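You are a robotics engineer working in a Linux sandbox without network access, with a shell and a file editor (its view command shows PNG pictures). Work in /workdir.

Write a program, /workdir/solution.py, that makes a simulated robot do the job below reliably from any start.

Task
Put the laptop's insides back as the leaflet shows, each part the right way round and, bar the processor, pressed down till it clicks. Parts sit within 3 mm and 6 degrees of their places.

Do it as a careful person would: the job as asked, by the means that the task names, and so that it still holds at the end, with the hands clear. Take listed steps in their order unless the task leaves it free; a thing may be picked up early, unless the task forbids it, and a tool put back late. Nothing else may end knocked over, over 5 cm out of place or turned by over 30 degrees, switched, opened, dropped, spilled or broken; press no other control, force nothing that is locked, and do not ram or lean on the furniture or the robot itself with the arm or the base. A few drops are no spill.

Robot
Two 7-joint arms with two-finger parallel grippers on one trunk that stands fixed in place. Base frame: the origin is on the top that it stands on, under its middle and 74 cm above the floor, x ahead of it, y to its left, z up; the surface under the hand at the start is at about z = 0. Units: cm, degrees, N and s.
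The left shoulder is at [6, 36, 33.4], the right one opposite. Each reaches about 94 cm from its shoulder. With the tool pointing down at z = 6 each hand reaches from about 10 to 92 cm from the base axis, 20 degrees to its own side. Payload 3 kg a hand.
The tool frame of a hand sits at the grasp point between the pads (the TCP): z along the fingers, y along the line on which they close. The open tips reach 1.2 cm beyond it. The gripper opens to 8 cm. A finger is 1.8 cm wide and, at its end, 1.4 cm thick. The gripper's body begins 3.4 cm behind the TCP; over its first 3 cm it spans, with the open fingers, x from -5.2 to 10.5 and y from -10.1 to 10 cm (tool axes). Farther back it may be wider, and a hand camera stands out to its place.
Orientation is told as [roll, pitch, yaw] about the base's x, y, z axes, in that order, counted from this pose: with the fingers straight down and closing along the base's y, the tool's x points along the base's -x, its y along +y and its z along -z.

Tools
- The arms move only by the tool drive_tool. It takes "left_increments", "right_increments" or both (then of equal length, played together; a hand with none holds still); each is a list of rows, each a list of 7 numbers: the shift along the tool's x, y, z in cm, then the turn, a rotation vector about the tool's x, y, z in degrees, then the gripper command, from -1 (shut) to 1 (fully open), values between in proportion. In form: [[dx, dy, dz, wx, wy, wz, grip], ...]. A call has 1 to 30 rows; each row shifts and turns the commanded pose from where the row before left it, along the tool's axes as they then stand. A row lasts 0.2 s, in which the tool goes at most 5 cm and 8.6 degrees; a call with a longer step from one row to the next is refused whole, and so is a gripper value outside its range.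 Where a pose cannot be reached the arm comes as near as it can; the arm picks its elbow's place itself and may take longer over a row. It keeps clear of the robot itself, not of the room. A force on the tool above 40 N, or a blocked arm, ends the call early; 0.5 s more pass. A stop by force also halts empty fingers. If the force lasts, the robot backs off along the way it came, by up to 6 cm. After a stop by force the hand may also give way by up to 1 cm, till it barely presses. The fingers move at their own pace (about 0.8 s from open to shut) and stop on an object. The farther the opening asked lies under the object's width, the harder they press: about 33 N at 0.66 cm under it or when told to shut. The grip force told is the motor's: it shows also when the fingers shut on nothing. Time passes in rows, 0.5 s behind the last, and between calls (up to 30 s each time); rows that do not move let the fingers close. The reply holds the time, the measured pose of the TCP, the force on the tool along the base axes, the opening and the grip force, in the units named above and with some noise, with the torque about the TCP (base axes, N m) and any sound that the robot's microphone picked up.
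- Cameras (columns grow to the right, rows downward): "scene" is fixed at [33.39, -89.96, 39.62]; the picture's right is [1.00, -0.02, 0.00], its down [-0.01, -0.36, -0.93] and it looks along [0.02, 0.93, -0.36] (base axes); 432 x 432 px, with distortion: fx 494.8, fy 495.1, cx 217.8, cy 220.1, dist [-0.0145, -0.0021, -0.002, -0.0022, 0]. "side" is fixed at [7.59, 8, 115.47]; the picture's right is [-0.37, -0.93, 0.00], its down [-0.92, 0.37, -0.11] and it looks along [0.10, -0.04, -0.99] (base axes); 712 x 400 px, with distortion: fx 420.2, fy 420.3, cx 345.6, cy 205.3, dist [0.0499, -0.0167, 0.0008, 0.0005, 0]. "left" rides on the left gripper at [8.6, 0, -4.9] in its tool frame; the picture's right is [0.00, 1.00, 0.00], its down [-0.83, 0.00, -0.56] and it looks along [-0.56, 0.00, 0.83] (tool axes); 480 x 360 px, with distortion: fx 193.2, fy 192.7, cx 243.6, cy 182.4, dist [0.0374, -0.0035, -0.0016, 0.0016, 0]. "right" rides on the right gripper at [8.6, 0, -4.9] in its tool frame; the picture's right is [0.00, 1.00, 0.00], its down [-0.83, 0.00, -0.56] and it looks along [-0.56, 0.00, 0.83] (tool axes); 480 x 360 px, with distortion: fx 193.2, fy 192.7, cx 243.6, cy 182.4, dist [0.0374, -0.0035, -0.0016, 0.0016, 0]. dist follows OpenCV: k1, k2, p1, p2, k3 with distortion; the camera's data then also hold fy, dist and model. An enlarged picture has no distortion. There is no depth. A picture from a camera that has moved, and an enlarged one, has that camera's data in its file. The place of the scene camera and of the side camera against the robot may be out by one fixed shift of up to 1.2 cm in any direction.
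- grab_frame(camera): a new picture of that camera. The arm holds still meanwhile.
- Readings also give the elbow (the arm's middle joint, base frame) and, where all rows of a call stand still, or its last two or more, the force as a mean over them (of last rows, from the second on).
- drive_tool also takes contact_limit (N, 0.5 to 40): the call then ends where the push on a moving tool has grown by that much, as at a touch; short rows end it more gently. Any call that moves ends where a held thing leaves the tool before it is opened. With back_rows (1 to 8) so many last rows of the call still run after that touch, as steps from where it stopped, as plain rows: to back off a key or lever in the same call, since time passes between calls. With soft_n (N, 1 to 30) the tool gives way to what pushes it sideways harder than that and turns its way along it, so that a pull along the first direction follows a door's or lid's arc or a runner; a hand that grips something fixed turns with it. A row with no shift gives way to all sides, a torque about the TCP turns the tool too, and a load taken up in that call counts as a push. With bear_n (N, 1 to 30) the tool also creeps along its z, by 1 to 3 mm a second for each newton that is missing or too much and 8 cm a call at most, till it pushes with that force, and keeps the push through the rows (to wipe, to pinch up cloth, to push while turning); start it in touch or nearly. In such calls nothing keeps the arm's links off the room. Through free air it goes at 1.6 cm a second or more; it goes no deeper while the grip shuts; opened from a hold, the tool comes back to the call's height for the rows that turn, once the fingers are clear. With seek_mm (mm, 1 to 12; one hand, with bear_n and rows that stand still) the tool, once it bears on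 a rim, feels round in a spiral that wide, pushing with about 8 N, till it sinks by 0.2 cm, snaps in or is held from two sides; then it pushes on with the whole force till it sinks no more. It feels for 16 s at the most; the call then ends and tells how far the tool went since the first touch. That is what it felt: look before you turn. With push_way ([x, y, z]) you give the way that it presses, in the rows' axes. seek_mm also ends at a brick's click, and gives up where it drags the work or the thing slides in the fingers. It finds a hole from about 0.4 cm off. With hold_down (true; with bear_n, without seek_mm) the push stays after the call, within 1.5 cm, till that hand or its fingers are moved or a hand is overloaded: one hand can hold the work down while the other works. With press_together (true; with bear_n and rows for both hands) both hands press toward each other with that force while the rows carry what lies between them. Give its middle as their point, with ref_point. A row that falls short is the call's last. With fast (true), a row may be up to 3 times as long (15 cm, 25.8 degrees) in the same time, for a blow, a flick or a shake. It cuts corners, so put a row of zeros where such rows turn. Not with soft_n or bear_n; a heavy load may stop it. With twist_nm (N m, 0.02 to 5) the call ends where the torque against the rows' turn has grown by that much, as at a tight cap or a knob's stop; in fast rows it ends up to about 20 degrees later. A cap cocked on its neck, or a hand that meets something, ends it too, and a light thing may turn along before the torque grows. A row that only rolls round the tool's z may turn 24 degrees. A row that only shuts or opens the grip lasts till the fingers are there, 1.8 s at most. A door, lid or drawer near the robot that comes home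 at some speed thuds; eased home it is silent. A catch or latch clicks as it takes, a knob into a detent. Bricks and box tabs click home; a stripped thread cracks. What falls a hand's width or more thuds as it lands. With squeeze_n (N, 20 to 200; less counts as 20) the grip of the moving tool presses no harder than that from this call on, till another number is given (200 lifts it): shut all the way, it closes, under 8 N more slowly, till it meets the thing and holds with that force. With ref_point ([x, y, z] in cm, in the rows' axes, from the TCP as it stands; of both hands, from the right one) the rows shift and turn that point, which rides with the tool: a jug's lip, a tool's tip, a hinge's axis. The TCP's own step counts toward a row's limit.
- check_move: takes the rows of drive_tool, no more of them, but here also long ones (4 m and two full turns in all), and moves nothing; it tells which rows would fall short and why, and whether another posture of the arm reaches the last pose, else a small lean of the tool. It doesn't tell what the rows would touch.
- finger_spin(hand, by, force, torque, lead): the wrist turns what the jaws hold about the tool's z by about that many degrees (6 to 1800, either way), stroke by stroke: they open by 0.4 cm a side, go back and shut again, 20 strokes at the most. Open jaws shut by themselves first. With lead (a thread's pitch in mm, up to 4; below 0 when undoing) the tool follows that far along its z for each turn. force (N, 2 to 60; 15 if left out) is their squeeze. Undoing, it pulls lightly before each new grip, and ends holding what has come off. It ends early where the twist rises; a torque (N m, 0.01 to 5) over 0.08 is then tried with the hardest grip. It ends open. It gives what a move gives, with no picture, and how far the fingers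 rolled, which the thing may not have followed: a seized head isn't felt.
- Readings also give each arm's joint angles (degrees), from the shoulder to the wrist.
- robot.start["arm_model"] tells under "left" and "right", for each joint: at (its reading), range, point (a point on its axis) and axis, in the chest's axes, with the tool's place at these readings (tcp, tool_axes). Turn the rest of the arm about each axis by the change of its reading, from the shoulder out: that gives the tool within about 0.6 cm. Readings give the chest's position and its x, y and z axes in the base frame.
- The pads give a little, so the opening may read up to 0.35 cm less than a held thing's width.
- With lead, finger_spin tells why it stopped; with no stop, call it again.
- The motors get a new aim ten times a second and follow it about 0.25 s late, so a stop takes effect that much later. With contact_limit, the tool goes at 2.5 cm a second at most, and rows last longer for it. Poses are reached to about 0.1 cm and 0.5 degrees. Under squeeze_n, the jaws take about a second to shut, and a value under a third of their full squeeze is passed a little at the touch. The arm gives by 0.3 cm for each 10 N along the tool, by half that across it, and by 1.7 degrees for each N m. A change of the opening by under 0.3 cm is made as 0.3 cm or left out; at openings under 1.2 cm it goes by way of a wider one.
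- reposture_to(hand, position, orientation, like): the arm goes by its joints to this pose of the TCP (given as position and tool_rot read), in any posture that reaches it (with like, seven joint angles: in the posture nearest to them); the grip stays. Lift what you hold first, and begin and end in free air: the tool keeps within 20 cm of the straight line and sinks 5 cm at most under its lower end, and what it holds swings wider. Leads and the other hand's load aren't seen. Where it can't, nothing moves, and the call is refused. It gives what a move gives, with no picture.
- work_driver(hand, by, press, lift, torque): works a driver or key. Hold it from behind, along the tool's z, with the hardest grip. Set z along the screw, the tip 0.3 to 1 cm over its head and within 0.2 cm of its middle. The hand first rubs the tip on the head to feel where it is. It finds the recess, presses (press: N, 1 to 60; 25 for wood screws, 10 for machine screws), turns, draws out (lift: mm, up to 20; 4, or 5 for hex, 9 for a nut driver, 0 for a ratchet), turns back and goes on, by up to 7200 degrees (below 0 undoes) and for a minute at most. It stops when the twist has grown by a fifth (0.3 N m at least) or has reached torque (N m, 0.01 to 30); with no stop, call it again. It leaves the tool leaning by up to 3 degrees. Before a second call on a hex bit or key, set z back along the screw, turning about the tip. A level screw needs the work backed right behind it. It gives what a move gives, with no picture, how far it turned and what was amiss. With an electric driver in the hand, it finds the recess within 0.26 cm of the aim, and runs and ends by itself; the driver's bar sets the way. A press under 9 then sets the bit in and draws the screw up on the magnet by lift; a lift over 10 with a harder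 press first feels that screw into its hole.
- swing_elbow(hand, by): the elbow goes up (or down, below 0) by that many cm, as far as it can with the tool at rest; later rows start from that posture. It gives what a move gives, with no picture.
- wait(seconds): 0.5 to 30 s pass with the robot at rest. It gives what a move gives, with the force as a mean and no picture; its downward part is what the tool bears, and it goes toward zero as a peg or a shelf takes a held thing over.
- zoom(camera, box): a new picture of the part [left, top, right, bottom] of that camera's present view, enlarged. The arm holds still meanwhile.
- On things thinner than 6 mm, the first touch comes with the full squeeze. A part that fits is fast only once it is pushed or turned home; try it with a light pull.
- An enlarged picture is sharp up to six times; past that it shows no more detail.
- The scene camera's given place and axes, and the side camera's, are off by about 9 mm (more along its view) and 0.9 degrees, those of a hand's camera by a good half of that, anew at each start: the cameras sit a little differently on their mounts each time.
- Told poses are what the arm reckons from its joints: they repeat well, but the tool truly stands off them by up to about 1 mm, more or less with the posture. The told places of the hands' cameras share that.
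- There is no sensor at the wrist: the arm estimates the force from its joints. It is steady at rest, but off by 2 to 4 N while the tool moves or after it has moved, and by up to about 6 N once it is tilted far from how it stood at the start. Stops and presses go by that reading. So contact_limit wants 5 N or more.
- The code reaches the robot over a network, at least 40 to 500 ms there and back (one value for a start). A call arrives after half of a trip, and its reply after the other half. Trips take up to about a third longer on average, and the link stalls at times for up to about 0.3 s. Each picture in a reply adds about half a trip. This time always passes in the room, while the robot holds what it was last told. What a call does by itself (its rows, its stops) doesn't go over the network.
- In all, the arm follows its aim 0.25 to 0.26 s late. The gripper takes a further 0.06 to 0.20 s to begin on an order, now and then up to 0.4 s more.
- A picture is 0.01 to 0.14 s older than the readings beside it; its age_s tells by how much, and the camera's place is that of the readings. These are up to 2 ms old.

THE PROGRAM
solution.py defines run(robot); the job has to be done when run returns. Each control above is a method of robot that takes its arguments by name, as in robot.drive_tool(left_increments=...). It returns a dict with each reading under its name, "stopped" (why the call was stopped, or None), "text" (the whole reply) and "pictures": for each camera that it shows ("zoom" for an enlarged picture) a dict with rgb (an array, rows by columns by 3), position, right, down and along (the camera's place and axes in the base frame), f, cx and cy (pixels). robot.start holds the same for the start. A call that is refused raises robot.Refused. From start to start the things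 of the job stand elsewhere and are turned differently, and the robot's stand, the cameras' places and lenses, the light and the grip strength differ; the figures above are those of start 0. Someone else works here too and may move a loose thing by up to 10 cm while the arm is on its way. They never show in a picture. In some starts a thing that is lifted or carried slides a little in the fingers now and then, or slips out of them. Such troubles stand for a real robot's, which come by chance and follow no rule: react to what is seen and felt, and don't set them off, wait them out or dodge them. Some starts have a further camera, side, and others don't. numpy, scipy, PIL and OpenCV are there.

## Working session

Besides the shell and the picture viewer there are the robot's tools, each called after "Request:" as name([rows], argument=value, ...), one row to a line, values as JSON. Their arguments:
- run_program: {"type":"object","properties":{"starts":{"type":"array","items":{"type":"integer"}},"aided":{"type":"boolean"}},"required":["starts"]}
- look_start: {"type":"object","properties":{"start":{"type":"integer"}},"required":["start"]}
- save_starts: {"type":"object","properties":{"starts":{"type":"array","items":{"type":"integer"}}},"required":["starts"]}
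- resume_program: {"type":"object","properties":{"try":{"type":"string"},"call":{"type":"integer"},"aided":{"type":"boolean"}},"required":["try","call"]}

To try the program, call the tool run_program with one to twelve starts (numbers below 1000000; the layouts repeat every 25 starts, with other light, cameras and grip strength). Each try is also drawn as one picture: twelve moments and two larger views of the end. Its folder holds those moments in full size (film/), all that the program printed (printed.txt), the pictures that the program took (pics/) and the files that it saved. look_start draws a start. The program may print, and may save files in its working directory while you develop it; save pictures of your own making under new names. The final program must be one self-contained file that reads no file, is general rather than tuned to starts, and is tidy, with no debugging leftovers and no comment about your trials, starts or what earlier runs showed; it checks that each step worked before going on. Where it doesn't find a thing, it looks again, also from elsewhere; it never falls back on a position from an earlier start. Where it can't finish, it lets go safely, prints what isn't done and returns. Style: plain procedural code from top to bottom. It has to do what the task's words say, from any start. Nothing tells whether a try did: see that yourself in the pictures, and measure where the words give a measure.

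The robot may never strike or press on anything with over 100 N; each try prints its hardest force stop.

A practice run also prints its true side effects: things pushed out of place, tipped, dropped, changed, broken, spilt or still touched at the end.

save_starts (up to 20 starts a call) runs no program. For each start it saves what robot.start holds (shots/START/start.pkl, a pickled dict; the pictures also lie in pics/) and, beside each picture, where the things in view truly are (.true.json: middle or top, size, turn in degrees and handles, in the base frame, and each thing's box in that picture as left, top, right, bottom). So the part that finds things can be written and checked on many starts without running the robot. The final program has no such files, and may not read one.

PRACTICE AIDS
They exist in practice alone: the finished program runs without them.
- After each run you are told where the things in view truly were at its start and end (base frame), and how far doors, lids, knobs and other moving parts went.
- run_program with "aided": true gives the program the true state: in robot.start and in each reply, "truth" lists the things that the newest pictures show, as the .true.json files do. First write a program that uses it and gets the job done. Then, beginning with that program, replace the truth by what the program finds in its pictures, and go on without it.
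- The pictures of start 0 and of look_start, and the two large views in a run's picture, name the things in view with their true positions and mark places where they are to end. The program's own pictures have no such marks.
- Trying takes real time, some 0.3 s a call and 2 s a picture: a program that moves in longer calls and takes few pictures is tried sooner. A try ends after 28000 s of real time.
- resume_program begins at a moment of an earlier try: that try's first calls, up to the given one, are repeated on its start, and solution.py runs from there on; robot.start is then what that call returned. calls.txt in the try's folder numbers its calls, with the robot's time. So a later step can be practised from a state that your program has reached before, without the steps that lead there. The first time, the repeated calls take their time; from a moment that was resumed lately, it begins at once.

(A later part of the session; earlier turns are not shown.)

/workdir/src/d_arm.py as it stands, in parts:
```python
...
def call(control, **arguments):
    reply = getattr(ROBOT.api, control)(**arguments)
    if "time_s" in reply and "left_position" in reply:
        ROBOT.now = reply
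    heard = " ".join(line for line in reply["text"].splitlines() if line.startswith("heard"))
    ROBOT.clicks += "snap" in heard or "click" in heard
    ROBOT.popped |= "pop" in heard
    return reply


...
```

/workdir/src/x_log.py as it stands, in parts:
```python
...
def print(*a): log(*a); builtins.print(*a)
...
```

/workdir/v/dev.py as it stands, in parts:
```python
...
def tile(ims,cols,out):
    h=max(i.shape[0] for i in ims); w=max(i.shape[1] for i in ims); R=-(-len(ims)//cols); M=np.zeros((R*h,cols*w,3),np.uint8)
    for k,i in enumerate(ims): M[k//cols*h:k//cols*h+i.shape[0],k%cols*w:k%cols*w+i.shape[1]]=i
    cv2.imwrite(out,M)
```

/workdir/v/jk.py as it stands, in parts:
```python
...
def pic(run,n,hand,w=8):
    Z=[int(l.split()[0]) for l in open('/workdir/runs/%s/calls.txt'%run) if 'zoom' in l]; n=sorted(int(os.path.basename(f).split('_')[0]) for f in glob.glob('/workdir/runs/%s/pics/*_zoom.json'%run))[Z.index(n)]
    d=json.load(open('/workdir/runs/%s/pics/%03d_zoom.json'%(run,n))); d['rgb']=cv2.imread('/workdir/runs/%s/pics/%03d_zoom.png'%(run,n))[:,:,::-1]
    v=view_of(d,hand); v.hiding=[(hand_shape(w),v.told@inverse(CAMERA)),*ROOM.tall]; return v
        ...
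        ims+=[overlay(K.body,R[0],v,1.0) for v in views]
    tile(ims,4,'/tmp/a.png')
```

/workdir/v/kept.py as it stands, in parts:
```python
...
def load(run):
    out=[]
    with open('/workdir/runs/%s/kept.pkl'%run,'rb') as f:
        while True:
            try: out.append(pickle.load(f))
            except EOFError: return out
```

Request:
run_program(starts=[610,611,612,613,614,615,616,617,618,619])

```text
start 610: the program ran to its end; ended at 1502 s after 1004 calls; force stops 2, the hardest at 40 N; side effects: none; picture: runs/042_start610/film.png
truly, at the start (base frame, cm): processor middle [18.0, -5.2, 0.2], turned 147.0 degrees; main board middle [47.9, 42.7, 1.5], turned 10.0 degrees; cooling fan middle [15.6, 19.6, 0.6], turned 45.0 degrees; hard drive middle [30.8, 35.1, 1.0], turned 103.0 degrees; flat battery middle [52.6, -29.2, 1.0], turned -74.0 degrees; speaker middle [39.3, -19.1, 1.1], turned -84.0 degrees; speaker middle [40.3, -22.7, 1.4], turned -91.0 degrees; lid hinge middle [3.0, -12.5, 0.6], turned 122.0 degrees; lid hinge middle [28.8, -14.7, 1.2], turned 81.0 degrees; power jack middle [31.3, 22.3, 0.9], turned 82.0 degrees; port board middle [31.4, -31.5, 1.3], turned -90.0 degrees; memory stick middle [24.6, -20.0, 1.0], turned -90.0 degrees; memory stick middle [24.6, -30.2, 1.0], turned -90.0 degrees; radio card middle [31.4, -23.9, 1.0], turned -92.0 degrees; coin cell middle [39.5, -36.0, 0.4], turned -105.0 degrees; heat sink middle [18.0, 6.7, 1.2], turned 8.0 degrees
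truly, at the end (base frame, cm): processor middle [42.8, 7.3, 2.3], turned -90.0 degrees; main board middle [41.2, 2.5, 2.4], turned -90.0 degrees; cooling fan middle [38.4, 16.2, 1.9], turned -90.0 degrees; hard drive middle [30.1, 12.1, 1.8], turned -90.0 degrees; flat battery middle [30.1, -0.5, 1.8], turned -90.0 degrees; speaker middle [29.6, -10.3, 1.9], turned -90.0 degrees; speaker middle [29.6, 18.3, 1.9], turned -90.0 degrees; lid hinge middle [45.8, -9.2, 2.0], turned -90.0 degrees; lid hinge middle [45.8, 16.6, 2.0], turned 90.0 degrees; power jack middle [42.0, -10.6, 2.0], turned -90.0 degrees; port board middle [37.2, -10.0, 1.9], turned -90.0 degrees; memory stick middle [44.0, -2.1, 2.3], turned -90.0 degrees; memory stick middle [38.4, -2.1, 2.3], turned -90.0 degrees; radio card middle [37.7, 8.5, 2.3], turned -90.0 degrees; coin cell middle [37.5, 3.9, 2.2], turned 96.0 degrees; heat sink middle [42.8, 11.4, 2.5], turned -91.0 degrees
All parts are in place.

start 611: the program ran to its end; ended at 995 s after 803 calls; force stops 1, the hardest at 40 N; side effects: none; picture: runs/042_start611/film.png
truly, at the start (base frame, cm): processor middle [50.6, -18.6, 0.2], turned -99.0 degrees; main board middle [45.7, 21.0, 1.7], turned -176.0 degrees; cooling fan middle [17.9, -5.8, 0.6], turned 26.0 degrees; hard drive middle [20.3, 13.8, 0.5], turned 95.0 degrees; flat battery middle [52.3, -55.4, 0.6], turned 84.0 degrees; speaker middle [38.2, -39.2, 1.0], turned -87.0 degrees; speaker middle [36.8, -47.2, 1.0], turned -97.0 degrees; lid hinge middle [24.5, -59.2, 0.8], turned -83.0 degrees; lid hinge middle [10.8, -51.5, 0.6], turned -145.0 degrees; power jack middle [31.5, 21.2, 0.8], turned 56.0 degrees; port board middle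 [37.6, -53.9, 1.3], turned -107.0 degrees; memory stick middle [24.6, -40.0, 1.0], turned -90.0 degrees; memory stick middle [24.6, -50.2, 1.0], turned -90.0 degrees; radio card middle [31.4, -45.0, 1.0], turned -90.0 degrees; coin cell middle [31.4, -57.0, 1.0], turned -90.0 degrees; heat sink middle [22.3, 31.7, 0.9], turned 164.0 degrees
truly, at the end (base frame, cm): processor middle [42.7, -12.7, 2.3], turned -89.0 degrees; main board middle [41.2, -17.5, 2.4], turned -90.0 degrees; cooling fan middle [38.4, -3.8, 1.9], turned -90.0 degrees; hard drive middle [30.1, -7.9, 1.8], turned -90.0 degrees; flat battery middle [30.1, -20.5, 1.8], turned -90.0 degrees; speaker middle [29.6, -1.7, 1.9], turned -90.0 degrees; speaker middle [29.6, -30.3, 1.9], turned 91.0 degrees; lid hinge middle [45.8, -29.2, 2.0], turned 90.0 degrees; lid hinge middle [45.8, -3.4, 2.0], turned 90.0 degrees; power jack middle [42.0, -30.6, 2.0], turned -90.0 degrees; port board middle [37.2, -30.0, 1.9], turned -90.0 degrees; memory stick middle [44.1, -22.1, 2.3], turned -90.0 degrees; memory stick middle [38.5, -22.1, 2.3], turned -90.0 degrees; radio card middle [37.6, -11.5, 2.3], turned -89.0 degrees; coin cell middle [37.6, -16.3, 2.3], turned 81.0 degrees; heat sink middle [42.7, -8.5, 2.5], turned -90.0 degrees
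All parts are in place.

start 612: the program ran to its end; ended at 1422 s after 993 calls; force stops 2, the hardest at 40 N; side effects: none; picture: runs/042_start612/film.png
truly, at the start (base frame, cm): processor middle [29.9, -13.5, 1.1], turned 58.0 degrees; main board middle [46.7, 28.3, 2.2], turned 96.0 degrees; cooling fan middle [26.4, 39.9, 1.4], turned -158.0 degrees; hard drive middle [40.1, 54.5, 0.4], turned -30.0 degrees; flat battery middle [53.8, -21.8, 1.0], turned -174.0 degrees; speaker middle [38.9, -17.5, 1.4], turned -90.0 degrees; speaker middle [39.2, -22.8, 1.4], turned -90.0 degrees; lid hinge middle [15.2, -11.6, 0.6], turned -23.0 degrees; lid hinge middle [16.2, -5.4, 0.6], turned 21.0 degrees; power jack middle [35.7, 39.3, 0.8], turned -109.0 degrees; port board middle [38.1, -29.5, 1.3], turned -112.0 degrees; memory stick middle [24.6, -20.0, 1.0], turned -90.0 degrees; memory stick middle [24.6, -28.6, 1.0], turned -88.0 degrees; radio card middle [31.4, -25.0, 1.0], turned -90.0 degrees; coin cell middle [25.5, -36.8, 0.4], turned -90.0 degrees; heat sink middle [18.1, 12.5, 1.2], turned -38.0 degrees
truly, at the end (base frame, cm): processor middle [42.7, 7.3, 2.3], turned -90.0 degrees; main board middle [41.2, 2.5, 2.4], turned -90.0 degrees; cooling fan middle [38.4, 16.2, 1.9], turned -90.0 degrees; hard drive middle [30.1, 12.1, 1.8], turned -90.0 degrees; flat battery middle [30.1, -0.5, 1.8], turned -90.0 degrees; speaker middle [29.6, 18.3, 1.9], turned -90.0 degrees; speaker middle [29.6, -10.3, 1.9], turned -90.0 degrees; lid hinge middle [45.8, -9.2, 2.0], turned 90.0 degrees; lid hinge middle [45.8, 16.6, 2.0], turned 90.0 degrees; power jack middle [42.0, -10.6, 2.0], turned -90.0 degrees; port board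 middle [37.2, -10.0, 1.9], turned -90.0 degrees; memory stick middle [38.5, -2.1, 2.3], turned -90.0 degrees; memory stick middle [44.1, -2.1, 2.3], turned -90.0 degrees; radio card middle [37.6, 8.5, 2.3], turned -90.0 degrees; coin cell middle [37.5, 3.7, 2.3], turned 50.0 degrees; heat sink middle [42.8, 11.5, 2.5], turned -90.0 degrees
All parts are in place.

start 613: the program ran to its end; ended at 1101 s after 846 calls; force stops 2, the hardest at 40 N; side effects: none; picture: runs/042_start613/film.png
truly, at the start (base frame, cm): processor middle [15.4, -24.5, 0.2], turned 74.0 degrees; main board middle [43.9, 27.7, 1.1], turned 16.0 degrees; cooling fan middle [48.7, 5.1, 1.2], turned 78.0 degrees; hard drive middle [20.6, 16.3, 0.8], turned 75.0 degrees; flat battery middle [56.4, -49.0, 0.9], turned -168.0 degrees; speaker middle [37.3, -39.1, 0.8], turned -88.0 degrees; speaker middle [38.9, -42.7, 1.4], turned -90.0 degrees; lid hinge middle [27.9, -43.1, 0.8], turned 144.0 degrees; lid hinge middle [45.1, -42.0, 1.4], turned 127.0 degrees; power jack middle [26.8, 22.8, 0.8], turned -132.0 degrees; port board middle [37.0, -53.8, 1.2], turned -110.0 degrees; memory stick middle [24.6, -40.0, 1.0], turned -90.0 degrees; memory stick middle [24.6, -50.2, 1.0], turned -90.0 degrees; radio card middle [31.4, -45.0, 1.0], turned -90.0 degrees; coin cell middle [26.3, -57.2, 0.4], turned -101.0 degrees; heat sink middle [19.1, -15.6, 1.5], turned 0.0 degrees
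truly, at the end (base frame, cm): processor middle [42.8, -12.7, 2.3], turned -90.0 degrees; main board middle [41.2, -17.5, 2.4], turned -90.0 degrees; cooling fan middle [38.4, -3.8, 1.9], turned -90.0 degrees; hard drive middle [30.1, -7.9, 1.8], turned -90.0 degrees; flat battery middle [30.1, -20.5, 1.8], turned -90.0 degrees; speaker middle [29.6, -1.7, 1.9], turned -90.0 degrees; speaker middle [29.6, -30.3, 1.9], turned -90.0 degrees; lid hinge middle [45.8, -29.2, 2.0], turned -90.0 degrees; lid hinge middle [45.8, -3.4, 2.0], turned 91.0 degrees; power jack middle [42.0, -30.6, 2.0], turned -90.0 degrees; port board middle [37.2, -30.0, 1.9], turned -90.0 degrees; memory stick middle [38.5, -22.1, 2.3], turned -90.0 degrees; memory stick middle [44.1, -22.1, 2.3], turned -90.0 degrees; radio card middle [37.7, -11.5, 2.3], turned -90.0 degrees; coin cell middle [37.6, -16.3, 2.3], turned -24.0 degrees; heat sink middle [42.8, -8.5, 2.5], turned -91.0 degrees
All parts are in place.

start 614: the program ran to its end; ended at 1412 s after 909 calls; force stops 1, the hardest at 40 N; side effects: none; picture: runs/042_start614/film.png
truly, at the start (base frame, cm): processor middle [37.3, -55.6, 0.7], turned -10.0 degrees; main board middle [48.4, 19.7, 1.7], turned -83.0 degrees; cooling fan middle [17.1, 15.8, 0.6], turned 156.0 degrees; hard drive middle [10.2, 2.9, 0.4], turned 108.0 degrees; flat battery middle [51.4, -46.4, 1.1], turned -144.0 degrees; speaker middle [38.9, -37.5, 1.4], turned -90.0 degrees; speaker middle [37.9, -41.1, 1.0], turned -84.0 degrees; lid hinge middle [36.2, -64.0, 0.6], turned 36.0 degrees; lid hinge middle [29.2, -37.1, 1.1], turned 83.0 degrees; power jack middle [51.4, -4.8, 0.6], turned -56.0 degrees; port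 board middle [31.4, -51.5, 1.3], turned -90.0 degrees; memory stick middle [24.6, -40.0, 1.0], turned -90.0 degrees; memory stick middle [24.6, -50.2, 1.0], turned -90.0 degrees; radio card middle [39.1, -49.2, 1.0], turned -66.0 degrees; coin cell middle [26.3, -57.4, 0.4], turned -83.0 degrees; heat sink middle [32.8, 15.0, 1.3], turned 62.0 degrees
truly, at the end (base frame, cm): processor middle [42.8, -12.7, 2.3], turned -91.0 degrees; main board middle [41.2, -17.5, 2.4], turned -90.0 degrees; cooling fan middle [38.4, -3.8, 1.9], turned -90.0 degrees; hard drive middle [30.1, -7.9, 1.8], turned -90.0 degrees; flat battery middle [30.1, -20.5, 1.8], turned -90.0 degrees; speaker middle [29.6, -1.7, 1.9], turned -90.0 degrees; speaker middle [29.6, -30.3, 1.9], turned 90.0 degrees; lid hinge middle [45.8, -3.4, 2.0], turned 90.0 degrees; lid hinge middle [45.8, -29.2, 2.0], turned 90.0 degrees; power jack middle [42.0, -30.6, 2.0], turned -90.0 degrees; port board middle [37.2, -30.0, 1.9], turned -90.0 degrees; memory stick middle [44.0, -22.1, 2.3], turned -90.0 degrees; memory stick middle [38.4, -22.1, 2.3], turned -90.0 degrees; radio card middle [37.7, -11.5, 2.3], turned -90.0 degrees; coin cell middle [37.6, -16.3, 2.3], turned 88.0 degrees; heat sink middle [42.8, -8.5, 2.5], turned -90.0 degrees
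All parts are in place.

start 615: the program ran to its end; ended at 3519 s after 1818 calls; force stops 2, the hardest at 40 N; side effects: none; picture: runs/042_start615/film.png
truly, at the start (base frame, cm): processor middle [34.5, -4.7, 1.1], turned -131.0 degrees; main board middle [45.5, 40.5, 1.7], turned -56.0 degrees; cooling fan middle [22.4, 28.0, 1.2], turned -71.0 degrees; hard drive middle [20.2, 13.2, 0.4], turned -98.0 degrees; flat battery middle [53.0, -32.3, 0.9], turned -149.0 degrees; speaker middle [38.9, -17.5, 1.4], turned -90.0 degrees; speaker middle [40.2, -20.9, 0.8], turned -92.0 degrees; lid hinge middle [50.9, -22.1, 0.8], turned -87.0 degrees; lid hinge middle [9.3, -20.6, 0.6], turned 16.0 degrees; power jack middle [30.8, 39.8, 0.8], turned -77.0 degrees; port board middle [38.1, -28.0, 1.2], turned -116.0 degrees; memory stick middle [24.6, -20.0, 1.0], turned -90.0 degrees; memory stick middle [24.6, -30.2, 1.0], turned -90.0 degrees; radio card middle [31.4, -25.0, 1.0], turned -90.0 degrees; coin cell middle [32.8, -35.6, 0.4], turned -82.0 degrees; heat sink middle [24.0, 40.7, 1.3], turned -67.0 degrees
truly, at the end (base frame, cm): processor middle [42.8, 7.3, 2.3], turned -90.0 degrees; main board middle [41.2, 2.5, 2.4], turned -90.0 degrees; cooling fan middle [38.4, 16.2, 1.9], turned -90.0 degrees; hard drive middle [30.1, 12.1, 1.8], turned -90.0 degrees; flat battery middle [30.1, -0.5, 1.8], turned -90.0 degrees; speaker middle [29.6, -10.3, 1.9], turned -90.0 degrees; speaker middle [29.6, 18.3, 1.9], turned -90.0 degrees; lid hinge middle [45.8, 16.6, 2.0], turned -90.0 degrees; lid hinge middle [45.8, -9.2, 2.0], turned 90.0 degrees; power jack middle [42.0, -10.6, 2.0], turned -90.0 degrees; port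 board middle [37.2, -10.0, 1.9], turned -90.0 degrees; memory stick middle [38.4, -2.1, 2.3], turned -90.0 degrees; memory stick middle [44.0, -2.1, 2.3], turned -90.0 degrees; radio card middle [37.7, 8.5, 2.3], turned -89.0 degrees; coin cell middle [37.6, 3.7, 2.3], turned -134.0 degrees; heat sink middle [42.8, 11.4, 2.5], turned -91.0 degrees
All parts are in place.

start 616: the program ran to its end; ended at 3126 s after 1796 calls; force stops 5, the hardest at 40 N; side effects: none; picture: runs/042_start616/film.png
truly, at the start (base frame, cm): processor middle [41.6, -30.8, 1.0], turned -103.0 degrees; main board middle [39.2, 28.0, 1.4], turned 110.0 degrees; cooling fan middle [19.0, -2.4, 0.6], turned 61.0 degrees; hard drive middle [23.0, 14.8, 1.1], turned 172.0 degrees; flat battery middle [51.8, -51.8, 1.1], turned -2.0 degrees; speaker middle [38.9, -37.5, 1.4], turned -90.0 degrees; speaker middle [38.5, -41.1, 0.8], turned -92.0 degrees; lid hinge middle [51.3, -26.4, 0.6], turned 73.0 degrees; lid hinge middle [15.3, -60.8, 0.6], turned -104.0 degrees; power jack middle [13.2, 22.4, 0.6], turned 62.0 degrees; port board middle [31.4, -51.5, 1.3], turned -90.0 degrees; memory stick middle [24.6, -40.0, 1.0], turned -90.0 degrees; memory stick middle [36.8, -50.0, 0.8], turned -88.0 degrees; radio card middle [31.4, -45.0, 1.0], turned -90.0 degrees; coin cell middle [29.3, -56.1, 0.4], turned -111.0 degrees; heat sink middle [17.9, -11.5, 1.2], turned -18.0 degrees
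truly, at the end (base frame, cm): processor middle [40.7, -30.9, 1.1], turned -119.0 degrees; main board middle [39.2, 28.0, 1.4], turned 110.0 degrees; cooling fan middle [19.0, -2.4, 0.6], turned 61.0 degrees; hard drive middle [23.0, 14.8, 1.1], turned 172.0 degrees; flat battery middle [51.8, -51.8, 1.1], turned -2.0 degrees; speaker middle [20.1, 4.0, 0.7], turned -135.0 degrees; speaker middle [38.5, -41.1, 0.8], turned -92.0 degrees; lid hinge middle [51.3, -26.4, 0.6], turned 73.0 degrees; lid hinge middle [15.3, -60.8, 0.6], turned -104.0 degrees; power jack middle [13.2, 22.4, 0.6], turned 62.0 degrees; port board middle [31.4, -51.5, 1.3], turned -90.0 degrees; memory stick middle [24.6, -40.0, 1.0], turned -90.0 degrees; memory stick middle [36.8, -50.0, 0.8], turned -88.0 degrees; radio card middle [31.4, -45.0, 1.0], turned -90.0 degrees; coin cell middle [29.3, -56.1, 0.4], turned -111.0 degrees; heat sink middle [17.9, -11.5, 1.2], turned -18.0 degrees
Stopped: the processor does not come out from under the case
Not done: main board, processor, cooling fan, heat sink, coin cell, radio card, memory stick, memory stick, lid hinge, lid hinge, port board, power jack, speaker, speaker, flat battery, hard drive

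start 617: the program ran to its end; ended at 1574 s after 938 calls; force stops 2, the hardest at 40 N; side effects: none; picture: runs/042_start617/film.png
truly, at the start (base frame, cm): processor middle [24.7, -25.2, 1.1], turned -156.0 degrees; main board middle [48.0, 26.7, 1.3], turned -170.0 degrees; cooling fan middle [12.7, -17.2, 0.6], turned -72.0 degrees; hard drive middle [16.6, 5.0, 0.4], turned 114.0 degrees; flat battery middle [40.3, -59.9, 0.9], turned -98.0 degrees; speaker middle [40.3, -39.1, 1.0], turned -84.0 degrees; speaker middle [40.6, -44.3, 0.8], turned -91.0 degrees; lid hinge middle [49.6, -54.6, 0.8], turned 88.0 degrees; lid hinge middle [49.5, -32.5, 0.6], turned -106.0 degrees; power jack middle [57.6, 9.4, 0.6], turned 75.0 degrees; port board middle [37.8, -49.0, 1.3], turned -84.0 degrees; memory stick middle [24.6, -40.0, 1.0], turned -90.0 degrees; memory stick middle [24.6, -50.2, 1.0], turned -90.0 degrees; radio card middle [31.4, -45.0, 1.0], turned -90.0 degrees; coin cell middle [27.9, -56.7, 0.4], turned -105.0 degrees; heat sink middle [22.5, 21.5, 1.1], turned -164.0 degrees
truly, at the end (base frame, cm): processor middle [42.8, -12.7, 2.3], turned -90.0 degrees; main board middle [41.2, -17.5, 2.4], turned -90.0 degrees; cooling fan middle [38.4, -3.8, 1.9], turned -90.0 degrees; hard drive middle [30.1, -7.9, 1.8], turned -90.0 degrees; flat battery middle [30.1, -20.5, 1.8], turned -90.0 degrees; speaker middle [29.6, -1.7, 1.9], turned 90.0 degrees; speaker middle [29.6, -30.3, 1.9], turned -90.0 degrees; lid hinge middle [45.8, -3.4, 2.0], turned -90.0 degrees; lid hinge middle [45.8, -29.2, 2.0], turned -90.0 degrees; power jack middle [42.0, -30.6, 2.0], turned -90.0 degrees; port board middle [37.2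, -30.0, 1.9], turned -90.0 degrees; memory stick middle [44.1, -22.1, 2.3], turned -90.0 degrees; memory stick middle [38.5, -22.1, 2.3], turned -90.0 degrees; radio card middle [37.7, -11.5, 2.3], turned -90.0 degrees; coin cell middle [37.6, -16.3, 2.3], turned -144.0 degrees; heat sink middle [42.8, -8.5, 2.5], turned -90.0 degrees
All parts are in place.

start 618: the program ran to its end; ended at 1333 s after 877 calls; force stops 0; side effects: none; picture: runs/042_start618/film.png
truly, at the start (base frame, cm): processor middle [28.5, -24.4, 0.9], turned 5.0 degrees; main board middle [50.4, 27.2, 1.7], turned 170.0 degrees; cooling fan middle [30.4, 21.9, 1.1], turned -107.0 degrees; hard drive middle [14.1, 0.1, 0.4], turned 24.0 degrees; flat battery middle [9.7, -16.6, 0.5], turned -82.0 degrees; speaker middle [38.9, -27.5, 1.4], turned -90.0 degrees; speaker middle [38.9, -32.7, 1.4], turned -90.0 degrees; lid hinge middle [64.5, -28.4, 0.6], turned 18.0 degrees; lid hinge middle [26.4, -51.6, 0.6], turned -156.0 degrees; power jack middle [15.9, 12.0, 0.6], turned 161.0 degrees; port board middle [31.4, -41.5, 1.3], turned -90.0 degrees; memory stick middle [24.6, -30.0, 1.0], turned -90.0 degrees; memory stick middle [24.6, -40.2, 1.0], turned -90.0 degrees; radio card middle [31.4, -34.7, 1.0], turned -85.0 degrees; coin cell middle [39.1, -38.9, 1.0], turned -90.0 degrees; heat sink middle [40.7, 43.0, 0.9], turned 161.0 degrees
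truly, at the end (base frame, cm): processor middle [42.7, -2.7, 2.3], turned -90.0 degrees; main board middle [41.2, -7.5, 2.4], turned -90.0 degrees; cooling fan middle [38.4, 6.2, 1.9], turned -90.0 degrees; hard drive middle [30.1, 2.1, 1.8], turned -90.0 degrees; flat battery middle [30.1, -10.5, 1.8], turned -90.0 degrees; speaker middle [29.6, 8.3, 1.9], turned -90.0 degrees; speaker middle [29.6, -20.3, 1.9], turned -90.0 degrees; lid hinge middle [45.8, -19.2, 2.0], turned -90.0 degrees; lid hinge middle [45.8, 6.6, 2.0], turned 90.0 degrees; power jack middle [42.0, -20.6, 2.0], turned -90.0 degrees; port board middle [37.2, -20.0, 1.9], turned -90.0 degrees; memory stick middle [38.5, -12.1, 2.3], turned -90.0 degrees; memory stick middle [44.1, -12.1, 2.3], turned -90.0 degrees; radio card middle [37.6, -1.5, 2.3], turned -90.0 degrees; coin cell middle [37.6, -6.3, 2.3], turned 39.0 degrees; heat sink middle [42.8, 1.5, 2.5], turned -91.0 degrees
All parts are in place.

start 619: the program ran to its end; ended at 3342 s after 1901 calls; force stops 4, the hardest at 41 N; side effects: none; picture: runs/042_start619/film.png
truly, at the start (base frame, cm): processor middle [40.3, -0.9, 1.1], turned 61.0 degrees; main board middle [21.9, 22.7, 2.0], turned -107.0 degrees; cooling fan middle [19.5, 4.7, 0.6], turned -34.0 degrees; hard drive middle [44.3, 27.0, 1.2], turned -23.0 degrees; flat battery middle [12.5, -13.1, 0.5], turned 110.0 degrees; speaker middle [38.9, -17.5, 1.4], turned -90.0 degrees; speaker middle [38.4, -20.9, 1.0], turned -96.0 degrees; lid hinge middle [36.1, -43.3, 0.6], turned 116.0 degrees; lid hinge middle [45.7, -33.1, 0.8], turned 47.0 degrees; power jack middle [20.9, 49.3, 0.6], turned -10.0 degrees; port board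 middle [38.7, -27.0, 1.0], turned -72.0 degrees; memory stick middle [24.6, -20.0, 1.0], turned -90.0 degrees; memory stick middle [24.6, -30.2, 1.0], turned -90.0 degrees; radio card middle [31.4, -25.0, 1.0], turned -90.0 degrees; coin cell middle [35.2, -36.5, 0.4], turned -103.0 degrees; heat sink middle [35.1, 31.6, 1.4], turned -90.0 degrees
truly, at the end (base frame, cm): processor middle [42.7, 7.3, 2.3], turned -90.0 degrees; main board middle [41.2, 2.5, 2.4], turned -90.0 degrees; cooling fan middle [38.4, 16.2, 1.9], turned -90.0 degrees; hard drive middle [30.1, 12.1, 1.8], turned -90.0 degrees; flat battery middle [30.1, -0.5, 1.8], turned -90.0 degrees; speaker middle [29.6, 18.3, 1.9], turned -90.0 degrees; speaker middle [29.6, -10.3, 1.9], turned -90.0 degrees; lid hinge middle [45.8, -9.2, 2.0], turned -90.0 degrees; lid hinge middle [45.8, 16.6, 2.0], turned 90.0 degrees; power jack middle [42.0, -10.6, 2.0], turned -91.0 degrees; port board middle [37.2, -10.0, 1.9], turned -90.0 degrees; memory stick middle [38.4, -2.1, 2.3], turned -90.0 degrees; memory stick middle [44.0, -2.1, 2.3], turned -90.0 degrees; radio card middle [37.7, 8.5, 2.3], turned -90.0 degrees; coin cell middle [37.6, 3.7, 2.3], turned -114.0 degrees; heat sink middle [42.8, 11.4, 2.5], turned -91.0 degrees
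All parts are in place.
```

```bash
cd /workdir; ls runs/042_start610 | head; ls runs/042_start610/pics | tail -8; head -5 runs/042_start610/calls.txt | cut -c1-300; grep -c . runs/042_start610/calls.txt; grep -ci "snap" runs/042_start61*/calls.txt; grep -ci "pop" runs/042_start61*/calls.txt; grep -ci "left the tool" runs/042_start61*/calls.txt
```

```text
calls.txt
film
film.png
pics
printed.txt
solution.py
984_zoom.json
984_zoom.png
987_zoom.json
987_zoom.png
988_zoom.json
988_zoom.png
998_zoom.json
998_zoom.png
1 0.2 s check_move
2 3.1 s drive_tool
3 3.3 s check_move
4 5.0 s drive_tool
5 5.2 s zoom
1004
runs/042_start610/calls.txt:0
runs/042_start611/calls.txt:0
runs/042_start612/calls.txt:0
runs/042_start613/calls.txt:0
runs/042_start614/calls.txt:0
runs/042_start615/calls.txt:0
runs/042_start616/calls.txt:0
runs/042_start617/calls.txt:0
runs/042_start618/calls.txt:0
runs/042_start619/calls.txt:0
runs/042_start610/calls.txt:0
runs/042_start611/calls.txt:0
runs/042_start612/calls.txt:0
runs/042_start613/calls.txt:0
runs/042_start614/calls.txt:0
runs/042_start615/calls.txt:0
runs/042_start616/calls.txt:0
runs/042_start617/calls.txt:0
runs/042_start618/calls.txt:0
runs/042_start619/calls.txt:0
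runs/042_start610/calls.txt:0
runs/042_start611/calls.txt:0
runs/042_start612/calls.txt:0
runs/042_start613/calls.txt:0
runs/042_start614/calls.txt:0
runs/042_start615/calls.txt:0
runs/042_start616/calls.txt:0
runs/042_start617/calls.txt:0
runs/042_start618/calls.txt:0
runs/042_start619/calls.txt:0
```

View /workdir/runs/042_start610/film.png

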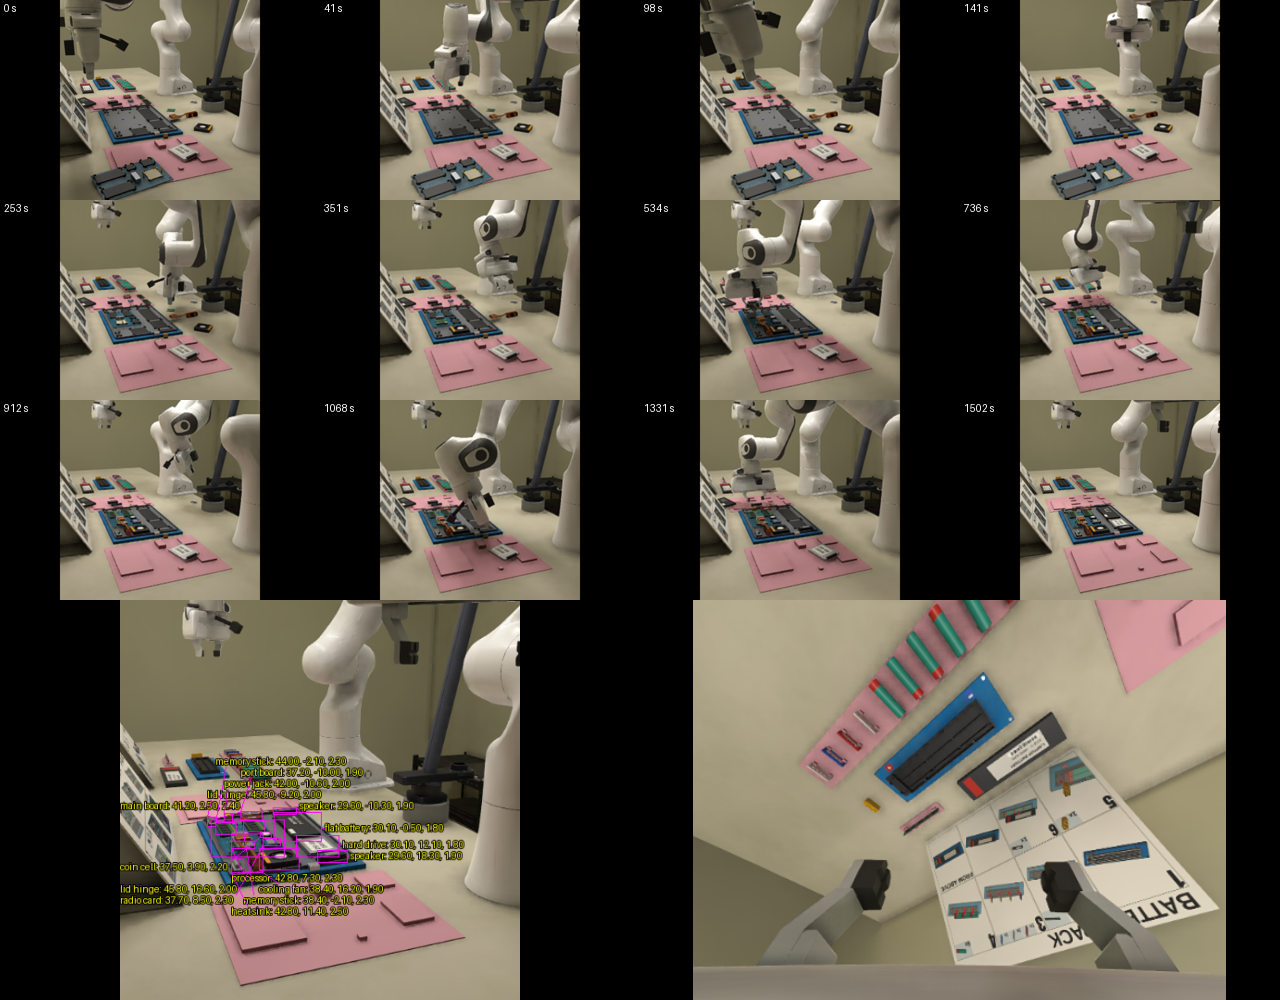

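```bash
cd /workdir && export OMP_NUM_THREADS=1 OPENBLAS_NUM_THREADS=1; cat > /tmp/k4.py <<'E'
exec(open('/workdir/v/jk.py').read().split('\nif __na'+'me__')[0])
def shots(run):
    return sorted((int(os.path.basename(f).split('_')[0]),f) for f in glob.glob('/workdir/runs/%s/pics/*_zoom.json'%run))
ims=[]
for run,P in (('042_start610',np.array([37.55,3.75,2.3])),('042_start612',np.array([37.55,3.75,2.3]))):
    got=[]
    for n,f in shots(run):
        d=json.load(open(f)); r=P-np.array(d['position']); z=r@d['along']; u=d['cx']+d['f']*(r@d['right'])/z; v=d['cy']+d['f']*(r@d['down'])/z
        if z>0 and 50<u<430 and 50<v<310 and d['f']/z>15 and n>230: got.append((n,f,u,v,d['f']/z))
    print(run,[g[0] for g in got])
    for n,f,u,v,s in (got[:12]+got[-4:] if '610' in run else got[-2:]):
        im=cv2.imread(f.replace('.json','.png')); k=240/(5*s)
        c=cv2.warpAffine(im,np.float32([[k,0,120-k*u],[0,k,120-k*v]]),(240,240),flags=cv2.INTER_CUBIC)
        cv2.putText(c,'%s %d'%(run[-3:],n),(3,16),0,0.55,(0,255,255),2); ims.append(c)
tile(ims,6,'/tmp/a.png')
E
python3 /tmp/k4.py; grep -n -A22 "^def press_home" src/i_handle.py; grep -n "COIN" src/b_models.py
```

```text
042_start610 [309, 310, 352, 361, 364, 476, 477, 988, 1060, 1063]
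042_start612 [329, 330, 365, 368, 371, 377, 380, 381, 391, 394, 421, 495, 496, 539, 548, 551, 976, 1015, 1047, 1050]
189:def press_home(part):
190-    """Presses the part down till it clicks."""
191-    plan, clicks = way_to_press(part), ROBOT.clicks
192-    part.tried.append((plan.hand, plan.tool))
193-    touch(plan.hand, plan.tool)
194-    for force in (12, 20, 30):
195-        if ROBOT.clicks == clicks:
196-            bear_down(plan.hand, force)
197-    lift(plan.hand, 4)
198-    part.clicked |= ROBOT.clicks > clicks
199-
200-
201-def slide(part):
202-    """Slides the part under the fingertips to where it can be gripped. Tells whether there was a way."""
203-    plan = plan_to_slide(part, height_maps(part))
204-    if plan:
205-        part.tried.append((plan.hand, plan.tool))
206-        touch(plan.hand, plan.tool, [plan.step @ plan.tool])
207-        tool = tool_pose(plan.hand)
208-        if difference(tool, plan.tool)[2] > 0.6:
209-            part.kind.refuted.append(middle_of(part))
210-            raise Trouble(f"the fingertips met something other than the {part.name}")
211-        drive(plan.hand, plan.step @ tool, pace=0.4, bear_n=6, push_way=(-tool[2, :3]).tolist())
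44:COIN = [disc(0, 0, 1.0, 0, 0.32, CHROME), disc(0, 0, 0.7, 0.32, 0.33, WHITE)]
```

View /tmp/a.png

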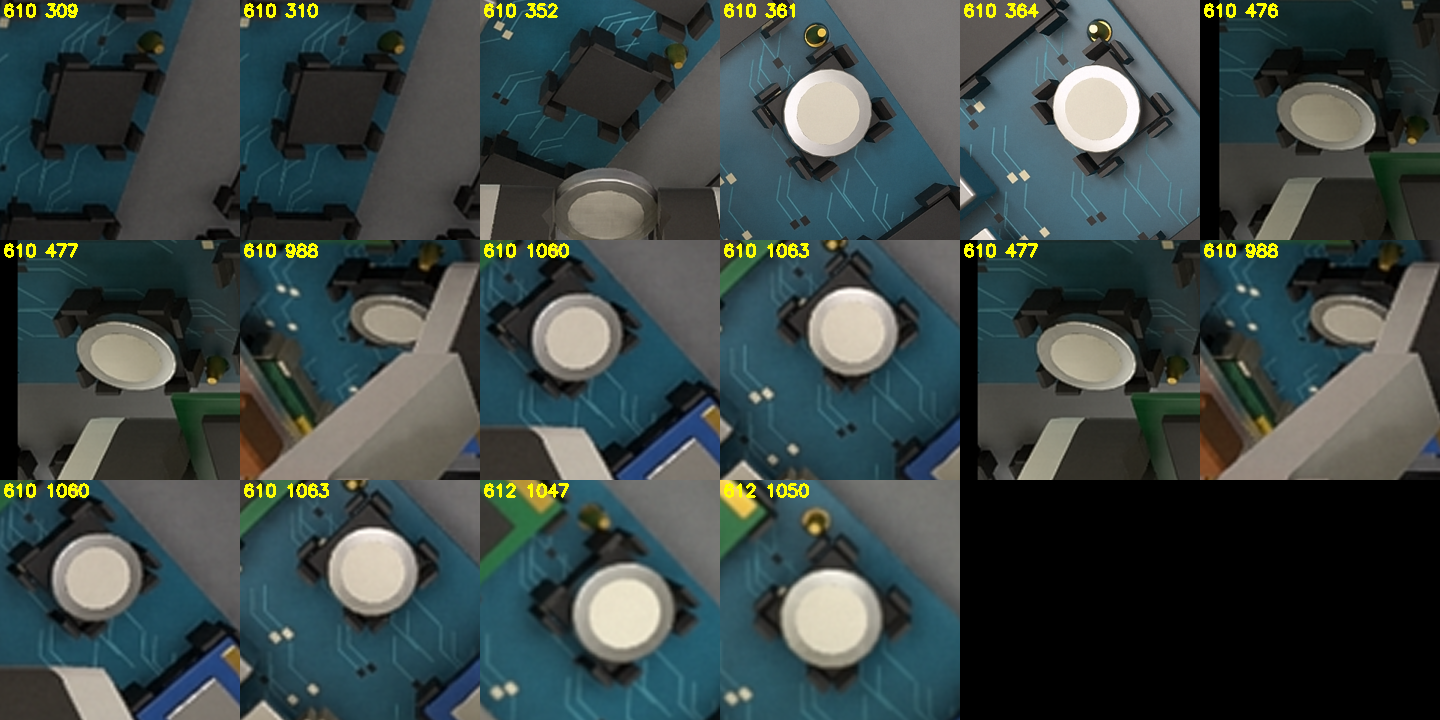

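```bash
cd /workdir && export OMP_NUM_THREADS=1 OPENBLAS_NUM_THREADS=1; cat > /tmp/k5.py <<'E'
exec(open('/workdir/v/jk.py').read().split('\nif __na'+'me__')[0])
run='042_start616'; P=np.array([41.3,-31.5,1.2]); got=[]
S=sorted((int(os.path.basename(f).split('_')[0]),f) for f in glob.glob('/workdir/runs/%s/pics/*_zoom.json'%run))
for n,f in S:
    d=json.load(open(f)); r=P-np.array(d['position']); z=r@d['along']
    if z>0 and d['f']/z>25 and d['along'][2]<-0.97 and n>135: got.append((n,f,d))
print(len(got)); ims=[]
for n,f,d in got[:48]:
    im=cv2.imread(f.replace('.json','.png')); x,y=np.mgrid[44.5:38.5:200j,-28:-34:200j]; r=np.stack([x,y,0*x+1.2],-1)-np.array(d['position']); z=r@d['along']
    c=cv2.remap(im,np.float32(d['cx']+d['f']*(r@d['right'])/z),np.float32(d['cy']+d['f']*(r@d['down'])/z),1); c=np.uint8(np.clip(c*1.5,0,255))
    cv2.putText(c,'%d'%n,(3,16),0,0.55,(0,255,255),2); ims.append(c)
tile(ims,8,'/tmp/b.png')
E
python3 /tmp/k5.py
```

```text
44
```

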